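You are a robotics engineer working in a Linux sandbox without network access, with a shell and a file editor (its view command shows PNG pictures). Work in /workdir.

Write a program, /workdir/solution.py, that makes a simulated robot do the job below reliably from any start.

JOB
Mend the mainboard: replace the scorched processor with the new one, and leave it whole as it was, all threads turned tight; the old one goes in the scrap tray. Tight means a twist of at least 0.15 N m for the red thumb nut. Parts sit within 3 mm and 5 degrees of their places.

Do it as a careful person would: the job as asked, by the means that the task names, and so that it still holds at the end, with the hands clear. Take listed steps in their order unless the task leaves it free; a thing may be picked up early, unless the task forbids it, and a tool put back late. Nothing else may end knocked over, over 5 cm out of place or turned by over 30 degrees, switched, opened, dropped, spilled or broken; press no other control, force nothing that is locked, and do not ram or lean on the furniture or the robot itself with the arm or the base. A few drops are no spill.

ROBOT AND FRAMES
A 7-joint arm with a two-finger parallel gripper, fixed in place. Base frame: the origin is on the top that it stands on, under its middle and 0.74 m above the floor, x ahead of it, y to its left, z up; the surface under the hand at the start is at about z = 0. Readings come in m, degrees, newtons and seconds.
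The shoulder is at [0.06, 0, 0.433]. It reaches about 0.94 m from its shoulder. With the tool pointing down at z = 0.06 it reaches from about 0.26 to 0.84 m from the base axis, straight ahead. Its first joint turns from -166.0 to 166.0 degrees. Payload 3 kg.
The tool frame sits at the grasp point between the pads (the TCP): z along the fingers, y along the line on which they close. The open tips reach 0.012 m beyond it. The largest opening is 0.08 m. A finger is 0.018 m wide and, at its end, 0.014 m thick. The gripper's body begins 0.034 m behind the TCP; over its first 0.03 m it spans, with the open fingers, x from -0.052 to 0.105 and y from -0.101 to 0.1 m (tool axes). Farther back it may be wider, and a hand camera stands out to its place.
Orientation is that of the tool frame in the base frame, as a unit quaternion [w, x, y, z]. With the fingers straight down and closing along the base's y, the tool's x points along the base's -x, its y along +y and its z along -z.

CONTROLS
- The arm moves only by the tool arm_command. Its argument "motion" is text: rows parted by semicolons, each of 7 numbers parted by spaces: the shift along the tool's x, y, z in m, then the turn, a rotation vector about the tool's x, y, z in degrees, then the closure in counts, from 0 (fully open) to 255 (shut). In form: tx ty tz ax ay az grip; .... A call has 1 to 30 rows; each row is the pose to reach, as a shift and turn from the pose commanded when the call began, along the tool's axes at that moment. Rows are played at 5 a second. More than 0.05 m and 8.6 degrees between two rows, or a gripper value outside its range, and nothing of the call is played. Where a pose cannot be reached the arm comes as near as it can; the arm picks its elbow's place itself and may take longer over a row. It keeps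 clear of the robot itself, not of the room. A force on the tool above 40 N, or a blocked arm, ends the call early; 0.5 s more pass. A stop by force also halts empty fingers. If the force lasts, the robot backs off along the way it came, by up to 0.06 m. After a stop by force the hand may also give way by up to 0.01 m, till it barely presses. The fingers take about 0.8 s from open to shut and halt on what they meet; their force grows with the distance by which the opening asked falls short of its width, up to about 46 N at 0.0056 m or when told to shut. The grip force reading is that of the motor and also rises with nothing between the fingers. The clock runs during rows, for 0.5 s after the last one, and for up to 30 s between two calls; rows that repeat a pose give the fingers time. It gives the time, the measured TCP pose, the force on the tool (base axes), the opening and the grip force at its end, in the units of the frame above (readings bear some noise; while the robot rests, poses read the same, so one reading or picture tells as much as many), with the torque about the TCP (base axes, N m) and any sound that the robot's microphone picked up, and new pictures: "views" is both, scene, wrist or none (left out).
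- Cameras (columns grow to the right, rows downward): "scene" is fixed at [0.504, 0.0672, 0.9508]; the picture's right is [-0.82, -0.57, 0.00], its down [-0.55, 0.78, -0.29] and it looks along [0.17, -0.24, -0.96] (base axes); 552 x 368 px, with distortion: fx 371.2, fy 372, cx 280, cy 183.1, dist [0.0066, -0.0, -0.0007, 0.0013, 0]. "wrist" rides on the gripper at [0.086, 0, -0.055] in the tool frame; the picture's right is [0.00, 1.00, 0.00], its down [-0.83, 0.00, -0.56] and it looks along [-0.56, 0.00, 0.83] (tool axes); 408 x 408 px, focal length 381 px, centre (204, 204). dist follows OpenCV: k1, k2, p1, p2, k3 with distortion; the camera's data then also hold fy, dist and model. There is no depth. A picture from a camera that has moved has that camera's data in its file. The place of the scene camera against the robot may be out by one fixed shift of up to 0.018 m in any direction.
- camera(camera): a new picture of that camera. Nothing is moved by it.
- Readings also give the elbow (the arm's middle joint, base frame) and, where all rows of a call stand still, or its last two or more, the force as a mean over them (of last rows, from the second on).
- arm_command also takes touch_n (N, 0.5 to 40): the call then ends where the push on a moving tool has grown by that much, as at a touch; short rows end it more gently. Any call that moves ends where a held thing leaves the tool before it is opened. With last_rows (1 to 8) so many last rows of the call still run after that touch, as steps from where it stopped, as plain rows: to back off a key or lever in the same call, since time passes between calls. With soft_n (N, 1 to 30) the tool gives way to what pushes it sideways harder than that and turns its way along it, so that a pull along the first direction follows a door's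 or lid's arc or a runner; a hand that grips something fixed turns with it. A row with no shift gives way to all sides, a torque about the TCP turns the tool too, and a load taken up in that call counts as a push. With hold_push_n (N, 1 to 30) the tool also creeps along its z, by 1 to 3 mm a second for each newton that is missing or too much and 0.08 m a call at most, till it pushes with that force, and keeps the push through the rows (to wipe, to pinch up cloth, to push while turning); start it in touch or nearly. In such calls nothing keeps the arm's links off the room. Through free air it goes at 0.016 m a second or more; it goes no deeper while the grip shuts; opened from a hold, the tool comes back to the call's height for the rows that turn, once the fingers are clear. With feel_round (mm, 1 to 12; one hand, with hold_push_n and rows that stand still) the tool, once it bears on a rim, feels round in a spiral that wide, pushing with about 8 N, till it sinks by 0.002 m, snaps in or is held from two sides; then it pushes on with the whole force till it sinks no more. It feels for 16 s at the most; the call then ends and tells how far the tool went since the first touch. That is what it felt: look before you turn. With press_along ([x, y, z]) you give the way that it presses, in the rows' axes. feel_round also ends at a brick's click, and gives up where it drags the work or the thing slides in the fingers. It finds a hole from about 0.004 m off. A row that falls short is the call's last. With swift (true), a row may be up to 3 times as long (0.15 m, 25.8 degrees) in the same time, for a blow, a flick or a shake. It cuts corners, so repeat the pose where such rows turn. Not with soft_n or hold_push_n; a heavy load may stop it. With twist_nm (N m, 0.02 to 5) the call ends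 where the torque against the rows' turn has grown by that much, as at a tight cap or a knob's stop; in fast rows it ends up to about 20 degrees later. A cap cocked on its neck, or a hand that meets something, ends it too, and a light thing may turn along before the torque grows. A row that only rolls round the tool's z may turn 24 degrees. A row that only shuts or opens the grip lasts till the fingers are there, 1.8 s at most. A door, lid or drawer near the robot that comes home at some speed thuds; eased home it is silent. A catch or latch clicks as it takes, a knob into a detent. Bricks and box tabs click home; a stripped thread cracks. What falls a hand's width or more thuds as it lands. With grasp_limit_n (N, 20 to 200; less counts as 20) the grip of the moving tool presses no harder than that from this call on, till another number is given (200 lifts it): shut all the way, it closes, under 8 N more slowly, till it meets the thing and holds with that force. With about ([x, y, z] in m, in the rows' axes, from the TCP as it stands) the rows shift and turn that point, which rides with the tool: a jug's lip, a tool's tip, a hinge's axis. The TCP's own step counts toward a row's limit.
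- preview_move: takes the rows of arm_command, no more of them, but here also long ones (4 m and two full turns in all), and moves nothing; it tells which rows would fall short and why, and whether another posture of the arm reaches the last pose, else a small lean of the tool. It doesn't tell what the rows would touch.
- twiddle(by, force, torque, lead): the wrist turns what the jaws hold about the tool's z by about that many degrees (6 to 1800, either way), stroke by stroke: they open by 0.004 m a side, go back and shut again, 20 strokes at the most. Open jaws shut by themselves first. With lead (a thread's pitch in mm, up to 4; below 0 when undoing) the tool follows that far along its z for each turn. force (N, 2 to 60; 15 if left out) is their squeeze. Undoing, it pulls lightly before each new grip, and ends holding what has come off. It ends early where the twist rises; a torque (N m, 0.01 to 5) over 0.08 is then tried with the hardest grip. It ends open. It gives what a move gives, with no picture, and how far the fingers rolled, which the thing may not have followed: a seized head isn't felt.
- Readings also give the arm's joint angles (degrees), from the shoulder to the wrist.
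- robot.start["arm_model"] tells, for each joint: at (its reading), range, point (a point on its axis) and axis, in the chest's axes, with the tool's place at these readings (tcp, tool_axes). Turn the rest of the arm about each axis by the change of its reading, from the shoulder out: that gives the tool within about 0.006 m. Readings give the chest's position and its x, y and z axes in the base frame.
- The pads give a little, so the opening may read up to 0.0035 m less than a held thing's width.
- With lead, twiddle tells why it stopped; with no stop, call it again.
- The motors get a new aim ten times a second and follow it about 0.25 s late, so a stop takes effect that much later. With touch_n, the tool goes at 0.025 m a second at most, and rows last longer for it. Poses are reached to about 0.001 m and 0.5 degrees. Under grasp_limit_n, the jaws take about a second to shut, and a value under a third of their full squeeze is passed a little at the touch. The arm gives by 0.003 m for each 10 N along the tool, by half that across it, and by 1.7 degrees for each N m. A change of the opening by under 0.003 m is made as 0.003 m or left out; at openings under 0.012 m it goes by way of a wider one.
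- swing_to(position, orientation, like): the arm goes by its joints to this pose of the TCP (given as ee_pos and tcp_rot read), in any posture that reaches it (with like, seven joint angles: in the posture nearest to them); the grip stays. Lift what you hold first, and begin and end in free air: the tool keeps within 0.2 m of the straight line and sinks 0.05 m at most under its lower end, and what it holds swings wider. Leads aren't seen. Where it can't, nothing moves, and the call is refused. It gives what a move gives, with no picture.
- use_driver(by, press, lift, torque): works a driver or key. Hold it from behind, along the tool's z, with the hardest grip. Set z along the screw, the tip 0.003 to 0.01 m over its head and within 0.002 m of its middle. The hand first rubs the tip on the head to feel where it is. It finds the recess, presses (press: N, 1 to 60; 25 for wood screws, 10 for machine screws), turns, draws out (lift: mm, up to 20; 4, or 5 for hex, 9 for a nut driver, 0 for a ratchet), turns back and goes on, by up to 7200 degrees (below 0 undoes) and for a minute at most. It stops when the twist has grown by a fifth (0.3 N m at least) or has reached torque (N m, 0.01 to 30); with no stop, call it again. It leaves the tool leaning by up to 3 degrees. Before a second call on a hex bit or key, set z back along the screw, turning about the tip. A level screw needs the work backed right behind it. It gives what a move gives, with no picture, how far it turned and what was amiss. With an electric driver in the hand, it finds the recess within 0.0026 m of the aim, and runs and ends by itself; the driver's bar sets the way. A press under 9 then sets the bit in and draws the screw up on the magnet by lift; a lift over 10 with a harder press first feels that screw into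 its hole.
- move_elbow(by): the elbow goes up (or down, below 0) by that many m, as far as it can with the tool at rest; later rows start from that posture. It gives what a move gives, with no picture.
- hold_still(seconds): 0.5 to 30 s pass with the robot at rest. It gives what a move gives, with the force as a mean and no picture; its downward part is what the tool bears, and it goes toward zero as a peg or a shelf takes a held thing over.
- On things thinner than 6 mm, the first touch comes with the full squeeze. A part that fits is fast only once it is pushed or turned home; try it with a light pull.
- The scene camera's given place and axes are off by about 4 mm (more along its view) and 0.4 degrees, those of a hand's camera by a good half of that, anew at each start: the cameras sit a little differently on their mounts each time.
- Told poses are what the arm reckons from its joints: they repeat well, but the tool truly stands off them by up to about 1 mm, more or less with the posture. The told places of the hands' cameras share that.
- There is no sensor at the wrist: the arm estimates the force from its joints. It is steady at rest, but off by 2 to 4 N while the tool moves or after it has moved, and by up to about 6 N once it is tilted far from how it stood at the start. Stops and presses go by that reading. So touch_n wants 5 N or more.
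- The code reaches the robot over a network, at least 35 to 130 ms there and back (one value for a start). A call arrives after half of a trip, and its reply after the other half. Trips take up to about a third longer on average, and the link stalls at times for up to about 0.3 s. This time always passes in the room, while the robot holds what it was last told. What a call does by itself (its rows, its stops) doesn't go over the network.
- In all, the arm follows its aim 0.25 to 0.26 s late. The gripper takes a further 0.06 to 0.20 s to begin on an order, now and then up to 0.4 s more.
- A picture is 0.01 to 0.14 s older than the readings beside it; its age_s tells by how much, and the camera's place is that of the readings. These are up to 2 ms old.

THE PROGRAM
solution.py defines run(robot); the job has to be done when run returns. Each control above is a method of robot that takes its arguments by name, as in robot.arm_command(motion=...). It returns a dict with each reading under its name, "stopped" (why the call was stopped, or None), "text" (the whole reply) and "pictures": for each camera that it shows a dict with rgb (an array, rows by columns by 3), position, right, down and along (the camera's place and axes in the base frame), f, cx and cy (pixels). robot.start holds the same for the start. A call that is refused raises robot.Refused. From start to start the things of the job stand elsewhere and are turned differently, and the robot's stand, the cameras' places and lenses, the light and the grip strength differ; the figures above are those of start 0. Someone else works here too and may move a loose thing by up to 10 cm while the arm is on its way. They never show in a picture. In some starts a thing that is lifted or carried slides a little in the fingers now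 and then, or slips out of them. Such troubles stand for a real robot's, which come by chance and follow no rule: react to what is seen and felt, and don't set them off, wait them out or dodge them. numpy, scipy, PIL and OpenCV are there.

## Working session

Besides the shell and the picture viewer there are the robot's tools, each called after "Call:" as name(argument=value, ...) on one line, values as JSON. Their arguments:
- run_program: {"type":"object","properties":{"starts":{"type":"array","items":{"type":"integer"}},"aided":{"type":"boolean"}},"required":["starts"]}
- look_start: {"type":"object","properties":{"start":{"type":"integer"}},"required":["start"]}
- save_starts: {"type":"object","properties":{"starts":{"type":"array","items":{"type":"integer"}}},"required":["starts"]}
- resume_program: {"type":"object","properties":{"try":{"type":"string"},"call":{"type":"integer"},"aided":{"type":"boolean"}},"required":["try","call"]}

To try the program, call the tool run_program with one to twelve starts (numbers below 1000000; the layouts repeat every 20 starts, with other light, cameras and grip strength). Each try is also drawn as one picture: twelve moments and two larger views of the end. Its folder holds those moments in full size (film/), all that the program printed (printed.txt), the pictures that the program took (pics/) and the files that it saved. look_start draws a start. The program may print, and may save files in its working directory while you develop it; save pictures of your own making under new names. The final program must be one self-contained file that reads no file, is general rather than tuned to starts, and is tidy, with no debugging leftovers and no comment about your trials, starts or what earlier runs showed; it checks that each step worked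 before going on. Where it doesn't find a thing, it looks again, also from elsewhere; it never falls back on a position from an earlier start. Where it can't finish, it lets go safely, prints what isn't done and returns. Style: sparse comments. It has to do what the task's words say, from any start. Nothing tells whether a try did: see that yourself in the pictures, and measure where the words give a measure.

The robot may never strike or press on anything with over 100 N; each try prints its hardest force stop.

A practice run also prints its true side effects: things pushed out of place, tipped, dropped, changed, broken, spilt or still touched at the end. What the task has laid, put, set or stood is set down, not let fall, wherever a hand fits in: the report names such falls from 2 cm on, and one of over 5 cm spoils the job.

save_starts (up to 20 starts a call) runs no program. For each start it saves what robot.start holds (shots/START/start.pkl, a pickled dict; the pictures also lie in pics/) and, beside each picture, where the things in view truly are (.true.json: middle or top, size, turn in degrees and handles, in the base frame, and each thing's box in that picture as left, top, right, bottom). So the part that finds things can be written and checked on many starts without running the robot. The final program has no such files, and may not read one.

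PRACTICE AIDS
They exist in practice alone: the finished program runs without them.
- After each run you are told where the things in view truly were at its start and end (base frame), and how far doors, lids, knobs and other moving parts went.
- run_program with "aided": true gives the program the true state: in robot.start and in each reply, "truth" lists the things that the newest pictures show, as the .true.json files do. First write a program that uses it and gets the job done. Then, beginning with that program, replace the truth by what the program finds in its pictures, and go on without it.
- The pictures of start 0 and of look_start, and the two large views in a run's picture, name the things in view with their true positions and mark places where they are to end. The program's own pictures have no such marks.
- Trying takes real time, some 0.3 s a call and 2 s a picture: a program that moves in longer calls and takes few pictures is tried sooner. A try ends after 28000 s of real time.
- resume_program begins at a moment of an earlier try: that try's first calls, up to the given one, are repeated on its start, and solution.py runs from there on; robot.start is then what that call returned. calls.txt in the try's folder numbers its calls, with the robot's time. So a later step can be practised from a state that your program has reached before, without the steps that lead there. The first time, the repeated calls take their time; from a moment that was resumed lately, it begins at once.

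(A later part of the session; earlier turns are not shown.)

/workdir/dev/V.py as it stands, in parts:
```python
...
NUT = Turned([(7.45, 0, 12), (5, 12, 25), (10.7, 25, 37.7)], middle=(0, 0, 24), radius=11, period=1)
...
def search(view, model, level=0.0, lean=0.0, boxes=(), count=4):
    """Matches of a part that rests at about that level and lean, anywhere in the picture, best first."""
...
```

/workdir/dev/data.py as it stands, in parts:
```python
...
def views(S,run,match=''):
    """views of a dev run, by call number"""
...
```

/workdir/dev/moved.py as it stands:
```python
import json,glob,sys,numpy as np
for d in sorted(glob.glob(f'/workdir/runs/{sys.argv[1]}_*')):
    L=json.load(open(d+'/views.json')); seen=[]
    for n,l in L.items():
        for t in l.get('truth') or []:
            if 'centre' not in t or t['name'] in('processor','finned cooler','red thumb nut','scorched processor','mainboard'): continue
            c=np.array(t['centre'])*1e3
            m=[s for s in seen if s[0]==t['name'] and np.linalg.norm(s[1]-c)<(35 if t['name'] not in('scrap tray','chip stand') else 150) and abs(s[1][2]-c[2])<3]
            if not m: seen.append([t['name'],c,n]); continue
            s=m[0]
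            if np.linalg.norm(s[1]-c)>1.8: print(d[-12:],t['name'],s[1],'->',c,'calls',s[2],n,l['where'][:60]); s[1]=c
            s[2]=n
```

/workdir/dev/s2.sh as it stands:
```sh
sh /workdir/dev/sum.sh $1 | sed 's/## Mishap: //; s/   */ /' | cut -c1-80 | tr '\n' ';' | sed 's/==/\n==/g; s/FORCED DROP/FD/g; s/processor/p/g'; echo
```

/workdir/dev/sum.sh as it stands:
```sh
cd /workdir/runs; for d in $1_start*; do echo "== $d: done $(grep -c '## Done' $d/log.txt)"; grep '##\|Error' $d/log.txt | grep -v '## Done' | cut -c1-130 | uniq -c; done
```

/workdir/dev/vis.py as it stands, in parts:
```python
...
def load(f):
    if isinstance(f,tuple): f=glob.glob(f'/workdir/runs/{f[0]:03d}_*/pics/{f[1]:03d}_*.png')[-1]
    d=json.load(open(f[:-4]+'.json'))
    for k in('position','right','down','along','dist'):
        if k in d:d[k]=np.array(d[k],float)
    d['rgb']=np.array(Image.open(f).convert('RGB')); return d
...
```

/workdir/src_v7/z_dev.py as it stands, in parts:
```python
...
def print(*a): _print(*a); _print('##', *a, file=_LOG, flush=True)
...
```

Call:
run_program(starts=[206,210,211,212,213,215,216,217,218,222,239,227], aided=true)

```text
start 206: the program ran to its end; ended at 1237 s after 366 calls; force stops 0; side effects: none; picture: runs/024_start206/film.png
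truly, at the start (base frame, m): processor middle [0.625, -0.085, 0.018], turned 180.0 degrees; finned cooler middle [0.53, -0.253, 0.04], turned -180.0 degrees; red thumb nut middle [0.58, -0.253, 0.051], turned -180.0 degrees; red thumb nut middle [0.48, -0.253, 0.051], turned -180.0 degrees; scrap tray top [0.518, -0.076, 0.004], turned -14.0 degrees; scrap tray middle [0.518, -0.076, 0.011], turned -14.0 degrees; chip stand middle [0.625, -0.085, 0.008], turned 180.0 degrees
truly, at the end (base frame, m): finned cooler middle [0.528, -0.253, 0.04], turned 180.0 degrees; red thumb nut middle [0.579, -0.253, 0.051], turned -26.0 degrees; red thumb nut middle [0.479, -0.252, 0.05], turned -48.0 degrees; scorched processor middle [0.518, -0.075, 0.007], turned -14.0 degrees; scrap tray top [0.519, -0.076, 0.004], turned -14.0 degrees; mainboard middle [0.529, -0.244, 0.02], turned 180.0 degrees; scrap tray middle [0.519, -0.076, 0.011], turned -14.0 degrees; chip stand middle [0.625, -0.085, 0.008], turned 180.0 degrees; orange fuse carton middle [0.735, -0.25, 0.009], turned -90.0 degrees; leaflet middle [0.56, -0.539, 0.133], turned 180.0 degrees; white triac carton middle [0.735, -0.12, 0.009], turned -90.0 degrees; cartridge fuse middle [0.27, -0.163, 0.011], turned -180.0 degrees; fuse rest middle [0.27, -0.14, 0.005], turned 180.0 degrees; cartridge fuse middle [0.27, -0.119, 0.011], turned -180.0 degrees; blue mailer right inner wall middle [0.829, -0.159, 0.002], turned to 0.0 degrees (shut 90.0, open 0.0); dimmer cover middle [0.197, -0.345, 0.041], turned 180.0 degrees
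truly, parts that move: blue mailer right inner wall turns from 90 (shut) to 0 (open) degrees: 0 at the start, 0 to 0 on the way, 0 at the end; blue mailer right wall top turns from 90 (shut) to 0 (open) degrees: 0 at the start, 0 to 0 on the way, 0 at the end; blue mailer right back ear turns from 90 (shut) to 0 (open) degrees: 0 at the start, 0 to 0 on the way, 0 at the end; blue mailer right outer wall turns from 90 (shut) to 0 (open) degrees: -0 at the start, -0 to -0 on the way, -0 at the end; blue mailer right lid wing turns from 90 (shut) to 0 (open) degrees: 0 at the start, 0 to 0 on the way, 0 at the end; blue mailer right front ear turns from 90 (shut) to 0 (open) degrees: -0 at the start, -0 to -0 on the way, -0 at the end

start 210: the program ran to its end; ended at 1277 s after 427 calls; force stops 0; side effects: none; picture: runs/024_start210/film.png
truly, at the start (base frame, m): processor middle [0.575, -0.085, 0.018], turned 180.0 degrees; finned cooler middle [0.48, -0.253, 0.04], turned -180.0 degrees; red thumb nut middle [0.53, -0.253, 0.051], turned -180.0 degrees; red thumb nut middle [0.43, -0.253, 0.051], turned -180.0 degrees; scrap tray top [0.416, -0.091, 0.004], turned -125.0 degrees; dimmer cover middle [0.147, -0.345, 0.041], turned 180.0 degrees; leaflet middle [0.51, -0.539, 0.133], turned 180.0 degrees; mainboard middle [0.48, -0.245, 0.02], turned -180.0 degrees; cartridge fuse middle [0.22, -0.163, 0.011], turned -180.0 degrees; fuse rest middle [0.22, -0.14, 0.005], turned 180.0 degrees; cartridge fuse middle [0.22, -0.119, 0.011], turned -180.0 degrees; ring choke middle [0.15, -0.175, 0.007], turned -180.0 degrees; scrap tray middle [0.416, -0.091, 0.011], turned -125.0 degrees; orange relay middle [0.085, -0.227, 0.014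], turned 180.0 degrees; triac module middle [0.085, -0.175, 0.017], turned 180.0 degrees; ring choke middle [0.15, -0.115, 0.007], turned -180.0 degrees
truly, at the end (base frame, m): finned cooler middle [0.481, -0.254, 0.04], turned 179.0 degrees; red thumb nut middle [0.531, -0.254, 0.05], turned 172.0 degrees; red thumb nut middle [0.431, -0.252, 0.05], turned -173.0 degrees; scorched processor middle [0.416, -0.091, 0.007], turned -125.0 degrees; scrap tray top [0.415, -0.093, 0.004], turned -125.0 degrees; mainboard middle [0.481, -0.245, 0.02], turned 179.0 degrees; scrap tray middle [0.415, -0.093, 0.011], turned -125.0 degrees; chip stand middle [0.575, -0.085, 0.008], turned 180.0 degrees; orange fuse carton middle [0.685, -0.25, 0.009], turned -90.0 degrees; leaflet middle [0.51, -0.539, 0.133], turned 180.0 degrees; white triac carton middle [0.685, -0.12, 0.009], turned -90.0 degrees; fuse rest middle [0.22, -0.14, 0.005], turned 180.0 degrees; blue mailer right inner wall middle [0.779, -0.159, 0.002], turned to 0.0 degrees (shut 90.0, open 0.0); dimmer cover middle [0.147, -0.345, 0.041], turned 180.0 degrees; blue mailer right wall top middle [0.812, -0.159, 0.002], turned to 0.0 degrees (shut 90.0, open 0.0)
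truly, parts that move: blue mailer right inner wall turns from 90 (shut) to 0 (open) degrees: 0 at the start, 0 to 0 on the way, 0 at the end; blue mailer right wall top turns from 90 (shut) to 0 (open) degrees: 0 at the start, 0 to 0 on the way, 0 at the end; blue mailer right back ear turns from 90 (shut) to 0 (open) degrees: 0 at the start, 0 to 0 on the way, 0 at the end; blue mailer right outer wall turns from 90 (shut) to 0 (open) degrees: -0 at the start, -0 to -0 on the way, -0 at the end; blue mailer right front ear turns from 90 (shut) to 0 (open) degrees: -0 at the start, -0 to -0 on the way, -0 at the end; blue mailer right lid wing turns from 90 (shut) to 0 (open) degrees: 0 at the start, 0 to 0 on the way, 0 at the end

start 211: the program ran to its end; ended at 1319 s after 440 calls; force stops 0; side effects: none; picture: runs/024_start211/film.png
truly, at the start (base frame, m): processor middle [0.725, -0.185, 0.018], turned 180.0 degrees; finned cooler middle [0.63, -0.353, 0.04], turned -180.0 degrees; red thumb nut middle [0.68, -0.353, 0.051], turned -180.0 degrees; red thumb nut middle [0.58, -0.353, 0.051], turned -180.0 degrees; scrap tray top [0.523, -0.178, 0.004], turned 167.0 degrees; scrap tray middle [0.523, -0.178, 0.011], turned 167.0 degrees; cartridge fuse middle [0.37, -0.219, 0.011], turned -180.0 degrees; fuse rest middle [0.37, -0.24, 0.005], turned 180.0 degrees; cartridge fuse middle [0.37, -0.263, 0.011], turned -180.0 degrees; ring choke middle [0.3, -0.215, 0.007], turned -180.0 degrees; chip stand middle [0.725, -0.185, 0.008], turned 180.0 degrees; triac module middle [0.235, -0.215, 0.017], turned 180.0 degrees; ring choke middle [0.3, -0.275, 0.007], turned -180.0 degrees; triac module middle [0.235, -0.275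, 0.017], turned 180.0 degrees; mainboard middle [0.63, -0.345, 0.02], turned -180.0 degrees
truly, at the end (base frame, m): finned cooler middle [0.628, -0.353, 0.04], turned 179.0 degrees; red thumb nut middle [0.679, -0.353, 0.05], turned -30.0 degrees; red thumb nut middle [0.579, -0.352, 0.05], turned 131.0 degrees; scorched processor middle [0.523, -0.177, 0.007], turned -13.0 degrees; scrap tray top [0.522, -0.177, 0.004], turned 167.0 degrees; mainboard middle [0.629, -0.344, 0.02], turned 179.0 degrees; chip stand middle [0.725, -0.185, 0.008], turned 180.0 degrees; orange fuse carton middle [0.835, -0.35, 0.009], turned -90.0 degrees; scrap tray middle [0.522, -0.177, 0.011], turned 167.0 degrees; leaflet middle [0.66, -0.639, 0.133], turned 180.0 degrees; white triac carton middle [0.835, -0.22, 0.009], turned -90.0 degrees; blue mailer right inner wall middle [0.929, -0.259, 0.002], turned to 0.0 degrees (shut 90.0, open 0.0); dimmer cover middle [0.297, -0.445, 0.041], turned 180.0 degrees; blue mailer right wall top middle [0.962, -0.259, 0.002], turned to 0.0 degrees (shut 90.0, open 0.0)
truly, parts that move: blue mailer right inner wall turns from 90 (shut) to 0 (open) degrees: 0 at the start, 0 to 0 on the way, 0 at the end; blue mailer right wall top turns from 90 (shut) to 0 (open) degrees: 0 at the start, 0 to 0 on the way, 0 at the end; blue mailer right back ear turns from 90 (shut) to 0 (open) degrees: 0 at the start, 0 to 0 on the way, 0 at the end; blue mailer right outer wall turns from 90 (shut) to 0 (open) degrees: -0 at the start, -0 to -0 on the way, -0 at the end; blue mailer right front ear turns from 90 (shut) to 0 (open) degrees: -0 at the start, -0 to -0 on the way, -0 at the end; blue mailer right lid wing turns from 90 (shut) to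 0 (open) degrees: 0 at the start, 0 to 0 on the way, 0 at the end

start 212: the program ran to its end; ended at 1348 s after 392 calls; force stops 0; side effects: none; picture: runs/024_start212/film.png
truly, at the start (base frame, m): processor middle [0.675, -0.135, 0.018], turned 180.0 degrees; finned cooler middle [0.58, -0.303, 0.04], turned -180.0 degrees; red thumb nut middle [0.63, -0.303, 0.051], turned -180.0 degrees; red thumb nut middle [0.53, -0.303, 0.051], turned -180.0 degrees; scrap tray top [0.545, -0.142, 0.004], turned -165.0 degrees; dimmer cover middle [0.247, -0.395, 0.041], turned 180.0 degrees; cartridge fuse middle [0.32, -0.213, 0.011], turned -180.0 degrees; ring choke middle [0.25, -0.225, 0.007], turned -180.0 degrees; orange relay middle [0.185, -0.277, 0.014], turned 180.0 degrees; fuse rest middle [0.32, -0.19, 0.005], turned 180.0 degrees; cartridge fuse middle [0.32, -0.169, 0.011], turned -180.0 degrees; triac module middle [0.185, -0.225, 0.017], turned 180.0 degrees; ring choke middle [0.25, -0.165, 0.007], turned -180.0 degrees; mainboard middle [0.58, -0.295, 0.02], turned -180.0 degrees; triac module middle [0.185, -0.165, 0.017], turned 180.0 degrees; leaflet middle [0.61, -0.589, 0.133], turned 180.0 degrees
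truly, at the end (base frame, m): finned cooler middle [0.58, -0.304, 0.04], turned 180.0 degrees; red thumb nut middle [0.63, -0.304, 0.051], turned -17.0 degrees; red thumb nut middle [0.53, -0.303, 0.05], turned -45.0 degrees; scorched processor middle [0.546, -0.141, 0.007], turned -165.0 degrees; scrap tray top [0.546, -0.142, 0.004], turned -165.0 degrees; mainboard middle [0.58, -0.296, 0.02], turned 179.0 degrees; scrap tray middle [0.546, -0.142, 0.011], turned -165.0 degrees; chip stand middle [0.675, -0.135, 0.008], turned -180.0 degrees; orange fuse carton middle [0.785, -0.3, 0.009], turned -90.0 degrees; leaflet middle [0.61, -0.589, 0.133], turned 180.0 degrees; white triac carton middle [0.785, -0.17, 0.009], turned -90.0 degrees; blue mailer right inner wall middle [0.879, -0.209, 0.002], turned to 0.0 degrees (shut 90.0, open 0.0); dimmer cover middle [0.247, -0.395, 0.041], turned 180.0 degrees; blue mailer right wall top middle [0.912, -0.209, 0.002], turned to 0.0 degrees (shut 90.0, open 0.0)
truly, parts that move: blue mailer right inner wall turns from 90 (shut) to 0 (open) degrees: 0 at the start, 0 to 0 on the way, 0 at the end; blue mailer right lid wing turns from 90 (shut) to 0 (open) degrees: 0 at the start, 0 to 0 on the way, 0 at the end; blue mailer right wall top turns from 90 (shut) to 0 (open) degrees: 0 at the start, 0 to 0 on the way, 0 at the end; blue mailer right back ear turns from 90 (shut) to 0 (open) degrees: 0 at the start, 0 to 0 on the way, 0 at the end; blue mailer right outer wall turns from 90 (shut) to 0 (open) degrees: -0 at the start, -0 to -0 on the way, -0 at the end; blue mailer right front ear turns from 90 (shut) to 0 (open) degrees: -0 at the start, -0 to -0 on the way, -0 at the end

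start 213: the program ran to its end; ended at 1175 s after 332 calls; force stops 0; side effects: none; picture: runs/024_start213/film.png
truly, at the start (base frame, m): processor middle [0.725, -0.085, 0.018], turned 180.0 degrees; finned cooler middle [0.63, -0.253, 0.04], turned -180.0 degrees; red thumb nut middle [0.68, -0.253, 0.051], turned -180.0 degrees; red thumb nut middle [0.58, -0.253, 0.051], turned -180.0 degrees; scrap tray top [0.617, -0.084, 0.004], turned 53.0 degrees; scrap tray middle [0.617, -0.084, 0.011], turned 53.0 degrees
truly, at the end (base frame, m): finned cooler middle [0.63, -0.254, 0.04], turned 179.0 degrees; red thumb nut middle [0.679, -0.255, 0.051], turned -22.0 degrees; red thumb nut middle [0.58, -0.253, 0.05], turned -43.0 degrees; scorched processor middle [0.618, -0.085, 0.007], turned -127.0 degrees; scrap tray top [0.617, -0.085, 0.004], turned 53.0 degrees; mainboard middle [0.63, -0.246, 0.02], turned 179.0 degrees; scrap tray middle [0.617, -0.085, 0.011], turned 53.0 degrees; chip stand middle [0.725, -0.085, 0.008], turned 180.0 degrees; leaflet middle [0.66, -0.539, 0.133], turned 180.0 degrees; white triac carton middle [0.835, -0.12, 0.009], turned -90.0 degrees; blue mailer right inner wall middle [0.929, -0.159, 0.002], turned to 0.0 degrees (shut 90.0, open 0.0); dimmer cover middle [0.297, -0.345, 0.041], turned 180.0 degrees; blue mailer right wall top middle [0.962, -0.159, 0.002], turned to 0.0 degrees (shut 90.0, open 0.0)
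truly, parts that move: blue mailer right inner wall turns from 90 (shut) to 0 (open) degrees: 0 at the start, 0 to 0 on the way, 0 at the end; blue mailer right wall top turns from 90 (shut) to 0 (open) degrees: 0 at the start, 0 to 0 on the way, 0 at the end; blue mailer right back ear turns from 90 (shut) to 0 (open) degrees: 0 at the start, 0 to 0 on the way, 0 at the end; blue mailer right outer wall turns from 90 (shut) to 0 (open) degrees: -0 at the start, -0 to -0 on the way, -0 at the end; blue mailer right lid wing turns from 90 (shut) to 0 (open) degrees: 0 at the start, 0 to 0 on the way, 0 at the end; blue mailer right front ear turns from 90 (shut) to 0 (open) degrees: -0 at the start, -0 to -0 on the way, -0 at the end

start 215: the program ran to its end; ended at 1437 s after 472 calls; force stops 0; side effects: none; picture: runs/024_start215/film.png
truly, at the start (base frame, m): processor middle [0.725, -0.085, 0.018], turned 180.0 degrees; finned cooler middle [0.63, -0.253, 0.04], turned -180.0 degrees; red thumb nut middle [0.68, -0.253, 0.051], turned -180.0 degrees; red thumb nut middle [0.58, -0.253, 0.051], turned -180.0 degrees; scrap tray top [0.621, -0.087, 0.004], turned -174.0 degrees; fuse rest middle [0.37, -0.14, 0.005], turned 180.0 degrees; scrap tray middle [0.621, -0.087, 0.011], turned -174.0 degrees; mainboard middle [0.63, -0.245, 0.02], turned -180.0 degrees; chip stand middle [0.725, -0.085, 0.008], turned 180.0 degrees; dimmer cover middle [0.297, -0.345, 0.041], turned 180.0 degrees
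truly, at the end (base frame, m): finned cooler middle [0.628, -0.253, 0.04], turned 179.0 degrees; red thumb nut middle [0.678, -0.253, 0.051], turned -27.0 degrees; red thumb nut middle [0.578, -0.252, 0.05], turned -30.0 degrees; scorched processor middle [0.623, -0.086, 0.007], turned 7.0 degrees; scrap tray top [0.621, -0.087, 0.004], turned -173.0 degrees; mainboard middle [0.628, -0.244, 0.02], turned 179.0 degrees; scrap tray middle [0.621, -0.087, 0.011], turned -173.0 degrees; chip stand middle [0.725, -0.085, 0.008], turned -180.0 degrees; orange fuse carton middle [0.835, -0.25, 0.009], turned -90.0 degrees; leaflet middle [0.66, -0.539, 0.133], turned 180.0 degrees; white triac carton middle [0.835, -0.12, 0.009], turned -90.0 degrees; blue mailer right inner wall middle [0.929, -0.159, 0.002], turned to 0.0 degrees (shut 90.0, open 0.0); dimmer cover middle [0.297, -0.345, 0.041], turned 180.0 degrees; ring choke middle [0.3, -0.175, 0.007], turned -180.0 degrees; blue mailer right wall top middle [0.962, -0.159, 0.002], turned to 0.0 degrees (shut 90.0, open 0.0); blue mailer right back ear middle [1.005, -0.245, 0.002], turned to 0.0 degrees (shut 90.0, open 0.0)
truly, parts that move: blue mailer right inner wall turns from 90 (shut) to 0 (open) degrees: 0 at the start, 0 to 0 on the way, 0 at the end; blue mailer right wall top turns from 90 (shut) to 0 (open) degrees: 0 at the start, 0 to 0 on the way, 0 at the end; blue mailer right lid wing turns from 90 (shut) to 0 (open) degrees: 0 at the start, 0 to 0 on the way, 0 at the end; blue mailer right back ear turns from 90 (shut) to 0 (open) degrees: 0 at the start, 0 to 0 on the way, 0 at the end; blue mailer right outer wall turns from 90 (shut) to 0 (open) degrees: -0 at the start, -0 to -0 on the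 way, -0 at the end; blue mailer right front ear turns from 90 (shut) to 0 (open) degrees: -0 at the start, -0 to -0 on the way, -0 at the end

start 216: the program ran to its end; ended at 1238 s after 373 calls; force stops 0; side effects: none; picture: runs/024_start216/film.png
truly, at the start (base frame, m): processor middle [0.675, -0.185, 0.018], turned 180.0 degrees; finned cooler middle [0.58, -0.353, 0.04], turned -180.0 degrees; red thumb nut middle [0.63, -0.353, 0.051], turned -180.0 degrees; red thumb nut middle [0.53, -0.353, 0.051], turned -180.0 degrees; scrap tray top [0.543, -0.187, 0.004], turned -123.0 degrees; scrap tray middle [0.543, -0.187, 0.011], turned -123.0 degrees; mainboard middle [0.58, -0.345, 0.02], turned -180.0 degrees; chip stand middle [0.675, -0.185, 0.008], turned 180.0 degrees; dimmer cover middle [0.247, -0.445, 0.041], turned 180.0 degrees; triac module middle [0.185, -0.275, 0.017], turned 180.0 degrees; white triac carton middle [0.785, -0.22, 0.009], turned -90.0 degrees; orange fuse carton middle [0.785, -0.35, 0.009], turned -90.0 degrees; orange relay middle [0.185, -0.327, 0.014], turned 180.0 degrees; leaflet middle [0.61, -0.639, 0.133], turned 180.0 degrees
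truly, at the end (base frame, m): finned cooler middle [0.579, -0.354, 0.04], turned 179.0 degrees; red thumb nut middle [0.628, -0.354, 0.05], turned -1.0 degrees; red thumb nut middle [0.528, -0.352, 0.05], turned 150.0 degrees; scorched processor middle [0.545, -0.187, 0.007], turned -123.0 degrees; scrap tray top [0.545, -0.185, 0.004], turned -123.0 degrees; mainboard middle [0.578, -0.345, 0.02], turned 179.0 degrees; scrap tray middle [0.545, -0.185, 0.011], turned -123.0 degrees; chip stand middle [0.675, -0.185, 0.008], turned 180.0 degrees; orange fuse carton middle [0.785, -0.35, 0.009], turned -90.0 degrees; leaflet middle [0.61, -0.639, 0.133], turned 180.0 degrees; white triac carton middle [0.785, -0.22, 0.009], turned -90.0 degrees; fuse rest middle [0.32, -0.24, 0.005], turned 180.0 degrees; cartridge fuse middle [0.32, -0.219, 0.011], turned -180.0 degrees; blue mailer right inner wall middle [0.879, -0.259, 0.002], turned to 0.0 degrees (shut 90.0, open 0.0); dimmer cover middle [0.247, -0.445, 0.041], turned 180.0 degrees; blue mailer right wall top middle [0.912, -0.259, 0.002], turned to 0.0 degrees (shut 90.0, open 0.0)
truly, parts that move: blue mailer right inner wall turns from 90 (shut) to 0 (open) degrees: 0 at the start, 0 to 0 on the way, 0 at the end; blue mailer right wall top turns from 90 (shut) to 0 (open) degrees: 0 at the start, 0 to 0 on the way, 0 at the end; blue mailer right back ear turns from 90 (shut) to 0 (open) degrees: 0 at the start, 0 to 0 on the way, 0 at the end; blue mailer right outer wall turns from 90 (shut) to 0 (open) degrees: -0 at the start, -0 to -0 on the way, -0 at the end; blue mailer right lid wing turns from 90 (shut) to 0 (open) degrees: 0 at the start, 0 to 0 on the way, 0 at the end; blue mailer right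 front ear turns from 90 (shut) to 0 (open) degrees: -0 at the start, -0 to -0 on the way, -0 at the end

start 217: the program ran to its end; ended at 1252 s after 400 calls; force stops 0; side effects: none; picture: runs/024_start217/film.png
truly, at the start (base frame, m): processor middle [0.725, -0.135, 0.018], turned 180.0 degrees; finned cooler middle [0.63, -0.303, 0.04], turned -180.0 degrees; red thumb nut middle [0.68, -0.303, 0.051], turned -180.0 degrees; red thumb nut middle [0.58, -0.303, 0.051], turned -180.0 degrees; scrap tray top [0.591, -0.126, 0.004], turned 121.0 degrees; scrap tray middle [0.591, -0.126, 0.011], turned 121.0 degrees; chip stand middle [0.725, -0.135, 0.008], turned 180.0 degrees; fuse rest middle [0.37, -0.19, 0.005], turned 180.0 degrees; mainboard middle [0.63, -0.295, 0.02], turned 180.0 degrees; white triac carton middle [0.835, -0.17, 0.009], turned -90.0 degrees; ring choke middle [0.3, -0.225, 0.007], turned 180.0 degrees
truly, at the end (base frame, m): finned cooler middle [0.628, -0.303, 0.04], turned 178.0 degrees; red thumb nut middle [0.679, -0.303, 0.05], turned 140.0 degrees; red thumb nut middle [0.579, -0.3, 0.05], turned 31.0 degrees; scorched processor middle [0.592, -0.127, 0.007], turned -59.0 degrees; scrap tray top [0.592, -0.127, 0.004], turned 121.0 degrees; mainboard middle [0.629, -0.294, 0.02], turned 178.0 degrees; scrap tray middle [0.592, -0.127, 0.011], turned 121.0 degrees; chip stand middle [0.725, -0.135, 0.008], turned -180.0 degrees; orange fuse carton middle [0.835, -0.3, 0.009], turned -90.0 degrees; leaflet middle [0.66, -0.589, 0.133], turned 180.0 degrees; white triac carton middle [0.835, -0.17, 0.009], turned -90.0 degrees; cartridge fuse middle [0.37, -0.213, 0.011], turned -180.0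 degrees; fuse rest middle [0.37, -0.19, 0.005], turned 180.0 degrees; cartridge fuse middle [0.37, -0.169, 0.011], turned -180.0 degrees; blue mailer right inner wall middle [0.929, -0.209, 0.002], turned to 0.0 degrees (shut 90.0, open 0.0); dimmer cover middle [0.297, -0.395, 0.041], turned 180.0 degrees
truly, parts that move: blue mailer right inner wall turns from 90 (shut) to 0 (open) degrees: 0 at the start, 0 to 0 on the way, 0 at the end; blue mailer right wall top turns from 90 (shut) to 0 (open) degrees: 0 at the start, 0 to 0 on the way, 0 at the end; blue mailer right back ear turns from 90 (shut) to 0 (open) degrees: 0 at the start, 0 to 0 on the way, 0 at the end; blue mailer right outer wall turns from 90 (shut) to 0 (open) degrees: -0 at the start, -0 to -0 on the way, -0 at the end; blue mailer right lid wing turns from 90 (shut) to 0 (open) degrees: 0 at the start, 0 to 0 on the way, 0 at the end; blue mailer right front ear turns from 90 (shut) to 0 (open) degrees: -0 at the start, -0 to -0 on the way, -0 at the end

start 218: the program ran to its end; ended at 1267 s after 432 calls; force stops 0; side effects: none; picture: runs/024_start218/film.png
truly, at the start (base frame, m): processor middle [0.725, -0.135, 0.018], turned 180.0 degrees; finned cooler middle [0.63, -0.303, 0.04], turned -180.0 degrees; red thumb nut middle [0.68, -0.303, 0.051], turned -180.0 degrees; red thumb nut middle [0.58, -0.303, 0.051], turned -180.0 degrees; scrap tray top [0.605, -0.143, 0.004], turned 27.0 degrees; dimmer cover middle [0.297, -0.395, 0.041], turned 180.0 degrees; cartridge fuse middle [0.37, -0.213, 0.011], turned -180.0 degrees; ring choke middle [0.3, -0.225, 0.007], turned -180.0 degrees; triac module middle [0.235, -0.225, 0.017], turned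 180.0 degrees; cartridge fuse middle [0.37, -0.169, 0.011], turned -180.0 degrees; fuse rest middle [0.37, -0.19, 0.005], turned 180.0 degrees; ring choke middle [0.3, -0.165, 0.007], turned -180.0 degrees
truly, at the end (base frame, m): finned cooler middle [0.631, -0.304, 0.04], turned 179.0 degrees; red thumb nut middle [0.68, -0.305, 0.05], turned 105.0 degrees; red thumb nut middle [0.58, -0.303, 0.051], turned -19.0 degrees; scorched processor middle [0.606, -0.144, 0.007], turned -153.0 degrees; scrap tray top [0.606, -0.144, 0.004], turned 27.0 degrees; mainboard middle [0.63, -0.296, 0.02], turned 179.0 degrees; scrap tray middle [0.606, -0.144, 0.011], turned 27.0 degrees; chip stand middle [0.725, -0.135, 0.008], turned -180.0 degrees; orange fuse carton middle [0.835, -0.3, 0.009], turned -90.0 degrees; leaflet middle [0.66, -0.589, 0.133], turned 180.0 degrees; white triac carton middle [0.835, -0.17, 0.009], turned -90.0 degrees; blue mailer right inner wall middle [0.929, -0.209, 0.002], turned to 0.0 degrees (shut 90.0, open 0.0); dimmer cover middle [0.297, -0.395, 0.041], turned 180.0 degrees; blue mailer right wall top middle [0.962, -0.209, 0.002], turned to 0.0 degrees (shut 90.0, open 0.0)
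truly, parts that move: blue mailer right inner wall turns from 90 (shut) to 0 (open) degrees: 0 at the start, 0 to 0 on the way, 0 at the end; blue mailer right wall top turns from 90 (shut) to 0 (open) degrees: 0 at the start, 0 to 0 on the way, 0 at the end; blue mailer right back ear turns from 90 (shut) to 0 (open) degrees: 0 at the start, 0 to 0 on the way, 0 at the end; blue mailer right lid wing turns from 90 (shut) to 0 (open) degrees: 0 at the start, 0 to 0 on the way, 0 at the end; blue mailer right outer wall turns from 90 (shut) to 0 (open) degrees: -0 at the start, -0 to -0 on the way, -0 at the end; blue mailer right front ear turns from 90 (shut) to 0 (open) degrees: -0 at the start, -0 to -0 on the way, -0 at the end

start 222: the program ran to its end; ended at 1177 s after 346 calls; force stops 0; side effects: none; picture: runs/024_start222/film.png
truly, at the start (base frame, m): processor middle [0.725, -0.085, 0.018], turned 180.0 degrees; finned cooler middle [0.63, -0.253, 0.04], turned -180.0 degrees; red thumb nut middle [0.68, -0.253, 0.051], turned -180.0 degrees; red thumb nut middle [0.58, -0.253, 0.051], turned -180.0 degrees; scrap tray top [0.545, -0.093, 0.004], turned 95.0 degrees; scrap tray middle [0.545, -0.093, 0.011], turned 95.0 degrees; cartridge fuse middle [0.37, -0.119, 0.011], turned -180.0 degrees; fuse rest middle [0.37, -0.14, 0.005], turned 180.0 degrees; chip stand middle [0.725, -0.085, 0.008], turned 180.0 degrees; cartridge fuse middle [0.37, -0.163, 0.011], turned -180.0 degrees; ring choke middle [0.3, -0.115, 0.007], turned -180.0 degrees; mainboard middle [0.63, -0.245, 0.02], turned -180.0 degrees; ring choke middle [0.3, -0.175, 0.007], turned -180.0 degrees; triac module middle [0.235, -0.115, 0.017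], turned 180.0 degrees
truly, at the end (base frame, m): finned cooler middle [0.63, -0.252, 0.04], turned 179.0 degrees; red thumb nut middle [0.679, -0.253, 0.051], turned -12.0 degrees; red thumb nut middle [0.579, -0.252, 0.05], turned -41.0 degrees; scorched processor middle [0.546, -0.092, 0.007], turned -85.0 degrees; scrap tray top [0.545, -0.092, 0.004], turned 95.0 degrees; mainboard middle [0.629, -0.244, 0.02], turned 179.0 degrees; scrap tray middle [0.545, -0.092, 0.011], turned 95.0 degrees; chip stand middle [0.725, -0.085, 0.008], turned -180.0 degrees; orange fuse carton middle [0.835, -0.25, 0.009], turned -90.0 degrees; leaflet middle [0.66, -0.539, 0.133], turned 180.0 degrees; white triac carton middle [0.835, -0.12, 0.009], turned -90.0 degrees; blue mailer right inner wall middle [0.929, -0.159, 0.002], turned to 0.0 degrees (shut 90.0, open 0.0); dimmer cover middle [0.297, -0.345, 0.041], turned 180.0 degrees; ring choke middle [0.3, -0.175, 0.007], turned -180.0 degrees; blue mailer right wall top middle [0.962, -0.159, 0.002], turned to 0.0 degrees (shut 90.0, open 0.0); blue mailer right back ear middle [1.005, -0.245, 0.002], turned to 0.0 degrees (shut 90.0, open 0.0)
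truly, parts that move: blue mailer right inner wall turns from 90 (shut) to 0 (open) degrees: 0 at the start, 0 to 0 on the way, 0 at the end; blue mailer right lid wing turns from 90 (shut) to 0 (open) degrees: 0 at the start, 0 to 0 on the way, 0 at the end; blue mailer right wall top turns from 90 (shut) to 0 (open) degrees: 0 at the start, 0 to 0 on the way, 0 at the end; blue mailer right back ear turns from 90 (shut) to 0 (open) degrees: 0 at the start, 0 to 0 on the way, 0 at the end; blue mailer right outer wall turns from 90 (shut) to 0 (open) degrees: -0 at the start, -0 to -0 on the way, -0 at the end; blue mailer right front ear turns from 90 (shut) to 0 (open) degrees: -0 at the start, -0 to -0 on the way, -0 at the end

start 239: the program ran to its end; ended at 1323 s after 449 calls; force stops 0; side effects: none; picture: runs/024_start239/film.png
truly, at the start (base frame, m): processor middle [0.775, -0.185, 0.018], turned 180.0 degrees; finned cooler middle [0.68, -0.353, 0.04], turned -180.0 degrees; red thumb nut middle [0.73, -0.353, 0.051], turned -180.0 degrees; red thumb nut middle [0.63, -0.353, 0.051], turned -180.0 degrees; scrap tray top [0.599, -0.201, 0.004], turned 176.0 degrees; cartridge fuse middle [0.42, -0.219, 0.011], turned -180.0 degrees; cartridge fuse middle [0.42, -0.263, 0.011], turned -180.0 degrees; fuse rest middle [0.42, -0.24, 0.005], turned 180.0 degrees; ring choke middle [0.35, -0.215, 0.007], turned -180.0 degrees; ring choke middle [0.35, -0.275, 0.007], turned -180.0 degrees; scrap tray middle [0.599, -0.201, 0.011], turned 176.0 degrees; orange relay middle [0.285, -0.327, 0.014], turned 180.0 degrees; dimmer cover middle [0.347, -0.445, 0.041], turned 180.0 degrees; mainboard middle [0.68, -0.345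, 0.02], turned -180.0 degrees; chip stand middle [0.775, -0.185, 0.008], turned 180.0 degrees
truly, at the end (base frame, m): finned cooler middle [0.679, -0.354, 0.04], turned 179.0 degrees; red thumb nut middle [0.729, -0.354, 0.05], turned -21.0 degrees; red thumb nut middle [0.629, -0.353, 0.05], turned 118.0 degrees; scorched processor middle [0.597, -0.201, 0.007], turned -4.0 degrees; scrap tray top [0.598, -0.201, 0.004], turned 176.0 degrees; mainboard middle [0.679, -0.345, 0.02], turned 180.0 degrees; scrap tray middle [0.598, -0.201, 0.011], turned 176.0 degrees; chip stand middle [0.775, -0.185, 0.008], turned 180.0 degrees; orange fuse carton middle [0.885, -0.35, 0.009], turned -90.0 degrees; leaflet middle [0.71, -0.639, 0.133], turned 180.0 degrees; white triac carton middle [0.885, -0.22, 0.009], turned -90.0 degrees; fuse rest middle [0.42, -0.24, 0.005], turned 180.0 degrees; blue mailer right inner wall middle [0.979, -0.259, 0.002], turned to 0.0 degrees (shut 90.0, open 0.0); dimmer cover middle [0.347, -0.445, 0.041], turned 180.0 degrees; blue mailer right wall top middle [1.012, -0.259, 0.002], turned to 0.0 degrees (shut 90.0, open 0.0); blue mailer right back ear middle [1.055, -0.345, 0.002], turned to 0.0 degrees (shut 90.0, open 0.0)
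truly, parts that move: blue mailer right inner wall turns from 90 (shut) to 0 (open) degrees: 0 at the start, 0 to 0 on the way, 0 at the end; blue mailer right wall top turns from 90 (shut) to 0 (open) degrees: 0 at the start, 0 to 0 on the way, 0 at the end; blue mailer right back ear turns from 90 (shut) to 0 (open) degrees: 0 at the start, 0 to 0 on the way, 0 at the end; blue mailer right front ear turns from 90 (shut) to 0 (open) degrees: -0 at the start, -0 to -0 on the way, -0 at the end; blue mailer right outer wall turns from 90 (shut) to 0 (open) degrees: -0 at the start, -0 to -0 on the way, -0 at the end

start 227: the program ran to its end; ended at 1280 s after 405 calls; force stops 0; side effects: none; picture: runs/024_start227/film.png
truly, at the start (base frame, m): processor middle [0.675, -0.085, 0.018], turned 180.0 degrees; finned cooler middle [0.58, -0.253, 0.04], turned -180.0 degrees; red thumb nut middle [0.63, -0.253, 0.051], turned -180.0 degrees; red thumb nut middle [0.53, -0.253, 0.051], turned -180.0 degrees; scrap tray top [0.566, -0.08, 0.004], turned -173.0 degrees; dimmer cover middle [0.247, -0.345, 0.041], turned 180.0 degrees; orange relay middle [0.185, -0.227, 0.014], turned 180.0 degrees; leaflet middle [0.015, -0.539, 0.133], turned 180.0 degrees; triac module middle [0.185, -0.175, 0.017], turned 180.0 degrees; ring choke middle [0.25, -0.175, 0.007], turned -180.0 degrees; cross screwdriver middle [0.015, -0.4, 0.015], turned -180.0 degrees; cartridge fuse middle [0.32, -0.163, 0.011], turned -180.0 degrees; screw rack middle [0.015, -0.347, 0.006], turned 180.0 degrees; fuse rest middle [0.32, -0.14, 0.005], turned 180.0 degrees; cartridge fuse middle [0.32, -0.119, 0.011], turned -180.0 degrees; triac module middle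 [0.185, -0.115, 0.017], turned 180.0 degrees
truly, at the end (base frame, m): finned cooler middle [0.577, -0.253, 0.04], turned 178.0 degrees; red thumb nut middle [0.627, -0.254, 0.05], turned -48.0 degrees; red thumb nut middle [0.527, -0.25, 0.05], turned 55.0 degrees; scorched processor middle [0.566, -0.08, 0.007], turned -173.0 degrees; scrap tray top [0.567, -0.081, 0.004], turned -174.0 degrees; mainboard middle [0.577, -0.244, 0.02], turned 178.0 degrees; scrap tray middle [0.567, -0.081, 0.011], turned -174.0 degrees; chip stand middle [0.675, -0.085, 0.008], turned -180.0 degrees; orange fuse carton middle [0.785, -0.25, 0.009], turned -90.0 degrees; leaflet middle [0.61, -0.539, 0.133], turned 180.0 degrees; white triac carton middle [0.785, -0.12, 0.009], turned -90.0 degrees; cartridge fuse middle [0.32, -0.163, 0.011], turned -180.0 degrees; fuse rest middle [0.32, -0.14, 0.005], turned 180.0 degrees; cartridge fuse middle [0.32, -0.119, 0.011], turned -180.0 degrees; blue mailer right inner wall middle [0.879, -0.159, 0.002], turned to 0.0 degrees (shut 90.0, open 0.0); dimmer cover middle [0.247, -0.345, 0.041], turned 180.0 degrees
truly, parts that move: blue mailer right inner wall turns from 90 (shut) to 0 (open) degrees: 0 at the start, 0 to 0 on the way, 0 at the end; blue mailer right wall top turns from 90 (shut) to 0 (open) degrees: 0 at the start, 0 to 0 on the way, 0 at the end; blue mailer right back ear turns from 90 (shut) to 0 (open) degrees: 0 at the start, 0 to 0 on the way, 0 at the end; blue mailer right outer wall turns from 90 (shut) to 0 (open) degrees: -0 at the start, -0 to -0 on the way, -0 at the end; blue mailer right front ear turns from 90 (shut) to 0 (open) degrees: -0 at the start, -0 to -0 on the way, -0 at the end; blue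 mailer right lid wing turns from 90 (shut) to 0 (open) degrees: 0 at the start, 0 to 0 on the way, 0 at the end
```

```bash
cd /workdir/dev; sh s2.sh 024; python moved.py 024; cat > tw.py <<'EOF'
import re,glob,sys,numpy as np
for f in sorted(glob.glob(f'/workdir/runs/{sys.argv[1]}*/log.txt')):
    s=open(f).read(); s=s[s.find('Done: screw on the second'):]
    out=[]
    for l in s.split('\n'):
        m=re.search(r'>> twist (\S+) \[\((\S+),',l)
        if m: out.append(f'{round(float(m[1])*100)}@{m[2][:-2]}')
        if "engage>close_on>feel {'touch_n': 5" in l: out.append('|')
        if "draw_home>grasp" in l: out.append('D')
    print(f[-11:-8],' '.join(out))
EOF
python tw.py 024
```

```text
== 024_start206: done 11;
== 024_start210: done 11;
== 024_start211: done 11;
== 024_start212: done 11;
== 024_start213: done 11;
== 024_start215: done 11; 1 the part slipped out of the fingers; 1 the fingers did not get the scorched p; 1 the hand met something beside the scorched p; 2 the fingers did not get the scorched p; 2 the hand met something beside the scorched p; 1 the part slipped out of the fingers;
== 024_start216: done 11;
== 024_start217: done 11;
== 024_start218: done 11;
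== 024_start222: done 11;
== 024_start227: done 11; 2 the part slipped out of the fingers;
== 024_start239: done 11;
024_start210 scrap tray [416. -91.  11.] -> [415. -93.  11.] calls 122 130 scrap_old>in_tray>locate>measure>view
024_start216 scrap tray [ 543. -187.   11.] -> [ 545. -185.   11.] calls 125 133 scrap_old>in_tray>locate>measure>view
206 | D 10@-12 23@-41 11@-46 25@-47 | D 28@-4 9@-19 15@-23 | D 30@-47 30@-48 | D 30@-25 32@-26
210 | D -3@165 7@105 -2@44 -1@-16 9@-76 1@-136 | D 0@141 2@81 -6@21 3@-40 8@-100 19@-158 | 15@-171 15@-172 | 21@-179 -3@180 13@179 28@175 | 32@-173 18@-174 | D 24@173 29@172
211 | D 0@-177 -9@123 -2@63 7@2 -1@-58 1@-118 | D -2@-39 3@-100 4@-160 -1@140 1@79 18@19 | 15@-179 6@145 4@140 8@137 7@135 29@132 | D 19@-19 10@-23 33@-27 | D 12@132 19@131 24@131 | D 30@-29 27@-30
212 | 27@-31 28@-44 | D 31@-5 25@-12 | 21@-45 39@-45 | 21@-15 13@-15 1@-16 10@-16 19@-17
213 | D 17@-8 17@-41 | D 9@-1 30@-18 14@-19 29@-20 | D 35@-42 28@-43 | D 29@-21 31@-22
215 | D 21@-5 24@-28 | D 12@-12 30@-21 19@-24 | D 25@-30 28@-30 | D 27@-26 20@-27
216 | D 20@-61 26@-122 | D 3@-31 17@-91 13@-151 9@148 4@88 24@28 | D 11@-180 29@154 7@153 2@151 23@150 | D 22@1 15@-1
217 | D 0@-23 7@-83 6@-144 3@156 13@95 25@37 | D 8@-24 16@-84 25@-143 | 26@36 3@34 9@33 11@33 20@32 | D 30@158 39@141 | D 34@32 24@31
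218 | 26@154 -14@94 19@33 | D -3@-25 -2@-84 1@-145 4@155 14@115 6@110 | 9@-11 7@-16 0@-16 35@-17 10@-17 16@-18 | D 12@109 14@109 3@109 13@108 25@108 14@108 | -5@106 29@106 34@106 | D 16@105 44@105
222 | D 16@-6 19@-39 | D 20@9 17@-6 | D 31@-40 24@-41 | D 20@-11 23@-12
227 | D 1@2 -4@-59 7@-119 -7@-180 8@120 17@60 | D 7@153 21@93 22@33 | D 8@59 17@57 14@57 19@56 | D 22@-11 19@-48 | D 23@55 20@55
239 | D -2@167 0@106 1@46 1@-14 4@-74 4@-135 | D -1@-14 6@-74 -1@-134 -2@165 -2@105 -2@45 | 13@165 18@127 27@121 | 25@-5 25@-12 | 3@120 28@120 2@119 10@119 15@118 31@118 | D 12@-15 18@-17 -1@-19 -2@-20 18@-21
```

```bash
cd /workdir/dev; cat > tw2.py <<'EOF'
import re,glob,sys,json,numpy as np
for f in sorted(glob.glob(f'/workdir/runs/{sys.argv[1]}*/log.txt')):
    s=open(f).read(); 
    N={0:[],1:[]}
    x0=float(re.search(r'T finned cooler \[ *(\d+)',s)[1])
    k=0
    for l in s.split('\n'):
        if 'Done: put the cooler back' in l: N[0].append('||'); N[1].append('||')
        m=re.search(r'fit engage NUT \S+ \[ *(\S+) +(\S+) +(\S+?) *\]',l)
        if m: k=int(float(m[1])>x0); N[k].append(f'h{float(m[3]):.1f}')
        m=re.search(r'>> twist (\S+) \[\((\S+), (\S+)\)',l)
        if m: N[k].append(f'{m[2][:-2]}:{m[3][-1]}')
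        m=re.search(r"fit_nut>twiddle \{'by': (\S+?),.*rolled: (\S+)",l)
        if m: N[k].append(f"tw{m[2][:-2]}"+('S' if 'stopped' in l else ''))
    for k in N: print(f[-11:-8],N[k][0],' '.join(N[k][N[k].index('||'):]))
EOF
python tw2.py 024
```

```text
206 h31.3 || h36.2 tw660 h34.6 tw901 h32.6 tw583 h31.1 h31.2 -12:1 -41:1 -46:1 -47:1 h31.1 -47:1 -48:1
206 h31.4 || h36.3 tw1070 h34.0 tw1026 h31.6 h31.6 -4:2 -19:2 -23:2 h31.6 -25:2 -26:2
210 h31.7 || h36.5 tw1080 h34.3 tw901 h32.1 h32.1 165:2 105:2 44:1 -16:1 -76:1 -136:1 h31.4 -171:1 -172:1 h31.4 -173:1 -174:1
210 h31.5 || h36.0 tw891 h34.1 tw1070 h31.9 h31.7 141:2 81:2 21:2 -40:1 -100:1 -158:1 h30.9 -179:1 180:1 179:1 175:1 h30.9 173:1 172:1
211 h31.7 || h36.7 tw1060 h34.2 tw881 h32.2 h32.2 -177:2 123:2 63:2 2:1 -58:1 -118:1 h31.4 -179:1 145:1 140:1 137:1 135:1 132:1 h31.2 132:1 131:1 131:1
211 h31.6 || h36.4 tw871 h34.5 tw1050 h32.1 h32.3 -39:2 -100:2 -160:2 140:2 79:1 19:1 h31.4 -19:1 -23:1 -27:1 h31.2 -29:1 -30:1
212 h31.6 || h36.6 tw1070 h34.2 tw890 h32.2 tw206 h31.8 h31.6 -31:1 -44:1 h31.6 -45:1 -45:1
212 h31.7 || h36.5 tw1060 h34.2 tw1060 h31.9 h31.8 -5:2 -12:2 h31.7 -15:2 -15:2 -16:2 -16:2 -17:2
213 h31.3 || h36.1 tw1070 h33.9 tw1070 h31.4 h31.4 -8:1 -41:1 h31.4 -42:1 -43:1
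213 h31.4 || h36.4 tw1060 h34.0 tw1060 h31.6 h31.5 -1:2 -18:2 -19:2 -20:2 h31.4 -21:2 -22:2
215 h31.6 || h36.4 tw1070 h33.9 tw1070 h31.6 h31.7 -5:1 -28:1 h31.6 -30:1 -30:1
215 h31.6 || h36.4 tw1060 h34.1 tw819 h32.3 tw262 h31.6 h31.6 -12:2 -21:2 -24:1 h31.5 -26:1 -27:1
216 h31.3 || h36.2 tw1070 h33.8 tw891 h31.9 tw223 h31.4 h31.4 -61:1 -122:1 h31.1 -180:1 154:1 153:1 151:1 150:1
216 h31.4 || h36.1 tw881 h34.3 tw1060 h31.8 h31.9 -31:2 -91:2 -151:2 148:1 88:1 28:1 h31.1 1:1 -1:1
217 h31.4 || h36.3 tw1070 h33.9 tw1070 h31.4 h31.4 -23:1 -83:1 -144:1 156:1 95:1 37:1 h30.6 36:1 34:1 33:1 33:1 32:1 h30.6 32:1 31:1
217 h31.6 || h36.5 tw1060 h34.1 tw881 h32.1 h32.1 -24:2 -84:2 -143:2 h31.6 158:1 141:1
218 h31.4 || h36.2 tw1070 h33.9 tw891 h31.8 h31.9 154:2 94:2 33:2 h31.6 -11:2 -16:2 -16:1 -17:2 -17:1 -18:1
218 h31.6 || h36.4 tw1060 h34.0 tw880 h31.9 h31.9 -25:2 -84:2 -145:2 155:1 115:1 110:1 h31.5 109:1 109:1 109:1 108:1 108:1 108:1 h31.4 106:1 106:1 106:1 h31.4 105:1 105:1
222 h31.5 || h36.4 tw1070 h33.8 tw1070 h31.5 h31.6 -6:1 -39:1 h31.4 -40:1 -41:1
222 h31.4 || h36.3 tw1060 h34.0 tw1060 h31.7 h31.7 9:2 -6:2 h31.6 -11:2 -12:2
227 h31.3 || h36.1 tw1070 h33.8 tw1070 h31.3 h31.4 2:1 -59:1 -119:1 -180:1 120:1 60:1 h30.6 59:1 57:1 57:1 56:1 h30.6 55:1 55:1
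227 h31.4 || h36.3 tw881 h34.5 tw1060 h31.9 h32.1 153:2 93:2 33:2 h31.5 -11:2 -48:1
239 h31.6 || h36.4 tw1060 h34.3 tw881 h32.0 h32.0 167:2 106:2 46:2 -14:1 -74:1 -135:1 h31.3 165:1 127:1 121:1 h31.1 120:1 120:1 119:1 119:1 118:1 118:1
239 h31.8 || h36.7 tw871 h34.7 tw1040 h32.3 h32.3 -14:2 -74:2 -134:2 165:2 105:1 45:1 h31.6 -5:1 -12:1 h31.5 -15:1 -17:1 -19:1 -20:1 -21:1
```

```bash
cd /workdir; python - <<'EOF'
import json,glob
for d in sorted(glob.glob('runs/024*')):
    V=json.load(open(d+'/views.json')); out={}
    for name in ('scorched processor','processor','finned cooler'):
        seq=[];last=None
        for n,v in V.items():
            for t in v.get('truth') or []:
                if t['name']==name and 'centre' in t and 0.02<t['foot_top_z'][0]<0.028 and t['tilt']<3:
                    k=(round(t['foot_top_z'][0]*1e3),round(t['centre'][2]*1e3),round(t['foot_top_z'][1]*1e3),t['tilt'])
                    if k!=last: seq.append(f"{n}{v['where'].split('>')[0][:7]}:{k[0]}/{k[1]}/{k[2]}t{k[3]}")
                    last=k
        out[name]=seq
    print(d[-3:],*[' '.join(s) for s in out.values()],sep=' | ')
EOF
```

```text
206 | 107scrap_o:22/24/27t0 | 168fit:22/24/27t0 | 2survey:27/40/54t0 27remove_:26/40/54t0 66remove_:27/40/54t0 296tighten:26/40/54t0
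210 | 105scrap_o:22/24/27t0 | 176fit:22/24/27t0 305tighten:21/24/27t0 344tighten:21/24/26t0 | 2survey:27/40/54t0 27remove_:26/40/54t0 64remove_:27/40/54t0 305tighten:26/40/54t0 344tighten:26/40/53t0
211 | 107scrap_o:22/24/27t0 | 162fit:22/24/27t0 331tighten:21/24/26t0 | 2survey:27/40/54t0 27remove_:26/40/54t0 64remove_:27/40/54t0 292tighten:26/40/54t0 331tighten:26/40/53t0
212 | 109scrap_o:22/24/27t0 | 185fit:22/24/27t0 | 2survey:27/40/54t0 27remove_:26/40/54t0 68remove_:27/40/54t0 265fit_nut:26/40/54t0 299fit_nut:27/40/54t0 320tighten:26/40/54t0
213 | 107scrap_o:22/24/27t0 | 154fit:22/24/27t0 | 2survey:27/40/54t0 27remove_:26/40/54t0 66remove_:27/40/54t0 261tighten:26/40/54t0
215 | 116scrap_o:22/24/27t0 | 276fit:22/24/27t0 | 2survey:27/40/54t0 27remove_:26/40/54t0 68remove_:27/40/54t0 406tighten:26/40/54t0 467inspect:27/40/54t0
216 | 108scrap_o:22/24/27t0 | 159fit:22/24/27t0 314tighten:21/24/26t0 | 2survey:27/40/54t0 27remove_:26/40/54t0 64remove_:27/40/54t0 215fit_nut:26/40/54t0 314tighten:26/40/53t0
217 | 120scrap_o:22/24/27t0 | 171fit:22/24/27t0 301tighten:21/24/27t0 375tighten:21/24/26t0 | 2survey:27/40/54t0 30remove_:26/40/54t0 70remove_:27/40/54t0 301tighten:26/40/54t1 325tighten:26/40/54t0
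218 | 105scrap_o:22/24/27t0 | 154fit:22/24/27t0 | 2survey:27/40/54t0 27remove_:26/40/54t0 64remove_:27/40/54t0 311tighten:26/40/54t0
222 | 115scrap_o:22/24/27t0 | 173fit:22/24/27t0 | 2survey:27/40/54t0 29remove_:26/40/54t0 69remove_:27/40/54t0 283tighten:26/40/54t0
227 | 118scrap_o:22/24/27t0 | 168fit:22/24/27t0 308tighten:21/24/27t0 380tighten:21/24/26t0 | 2survey:27/40/54t0 26remove_:26/40/54t0 76remove_:27/40/54t0 308tighten:26/40/54t1 332tighten:26/40/54t0
239 | 108scrap_o:22/24/27t0 | 164fit:22/24/27t0 336tighten:21/24/26t0 | 2survey:27/40/54t0 27remove_:26/40/54t0 64remove_:27/40/54t0 297tighten:26/40/54t0 336tighten:26/40/53t0
```

```bash
cd /workdir; grep -h -i -E "sound|click|crack|thud|heard" runs/02[1-4]*/log.txt | sed -E 's/^[0-9]+ t[0-9]+ ([a-z_>]+).*q3,7 [-0-9,]+/\1/' | cut -c1-170 | sort | uniq -c | sort -rn | head; python - <<'EOF'
import json,glob
V=json.load(open('/workdir/runs/024_start217/views.json'))
k=[n for n in V if V[n].get('truth') and int(n)>370][0]
print([t for t in V[k]['truth'] if t['name'] in('processor','finned cooler','red thumb nut')])
EOF
for s in 210 211 216 217 227 239; do echo $s $(awk '/Done: screw on the second/{f=1} f' runs/024_start$s/log.txt | grep -E ">> twist|T processor" | sed -E 's/ +>> twist (\S+) \[\((\S+)\.0.*/\2/; s/ +T processor.* ([0-9]+) \[0.0([0-9]+), 0.0([0-9]+)\]/P\2-\3/' | head -20 | tr '\n' ' '); done
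```

```text
[{'name': 'processor', 'centre': [0.629, -0.303, 0.024], 'size': [0.038, 0.038, 0.005], 'yaw': 179.0, 'tilt': 0, 'foot_top_z': [0.021, 0.026]}, {'name': 'finned cooler', 'centre': [0.628, -0.303, 0.04], 'size': [0.12, 0.052, 0.027], 'yaw': 179.0, 'tilt': 0, 'foot_top_z': [0.026, 0.054]}, {'name': 'red thumb nut', 'centre': [0.679, -0.303, 0.05], 'size': [0.022, 0.022, 0.038], 'yaw': 141.0, 'tilt': 0, 'foot_top_z': [0.031, 0.07]}, {'name': 'red thumb nut', 'centre': [0.579, -0.302, 0.05], 'size': [0.022, 0.022, 0.038], 'yaw': 32.0, 'tilt': 0, 'foot_top_z': [0.031, 0.069]}]
210 165 105 44 -16 -76 -136 P21-27 141 81 21 -40 -100 -158 P21-26 -171 -172 -179 180 179 175
211 -177 123 63 2 -58 -118 P22-27 -39 -100 -160 140 79 19 P21-26 -179 145 140 137 135 132
216 -61 -122 P22-27 -31 -91 -151 148 88 28 P21-26 -180 154 153 151 150 P21-26 1 -1
217 -23 -83 -144 156 95 37 P21-27 -24 -84 -143 36 34 33 33 32 P21-27 158 141 P21-26 32
227 2 -59 -119 -180 120 60 P21-27 153 93 33 P21-27 59 57 57 56 P21-27 -11 -48 P21-26 55
239 167 106 46 -14 -74 -135 -14 -74 -134 165 105 45 P21-26 165 127 121 -5 -12 P21-26 120
```

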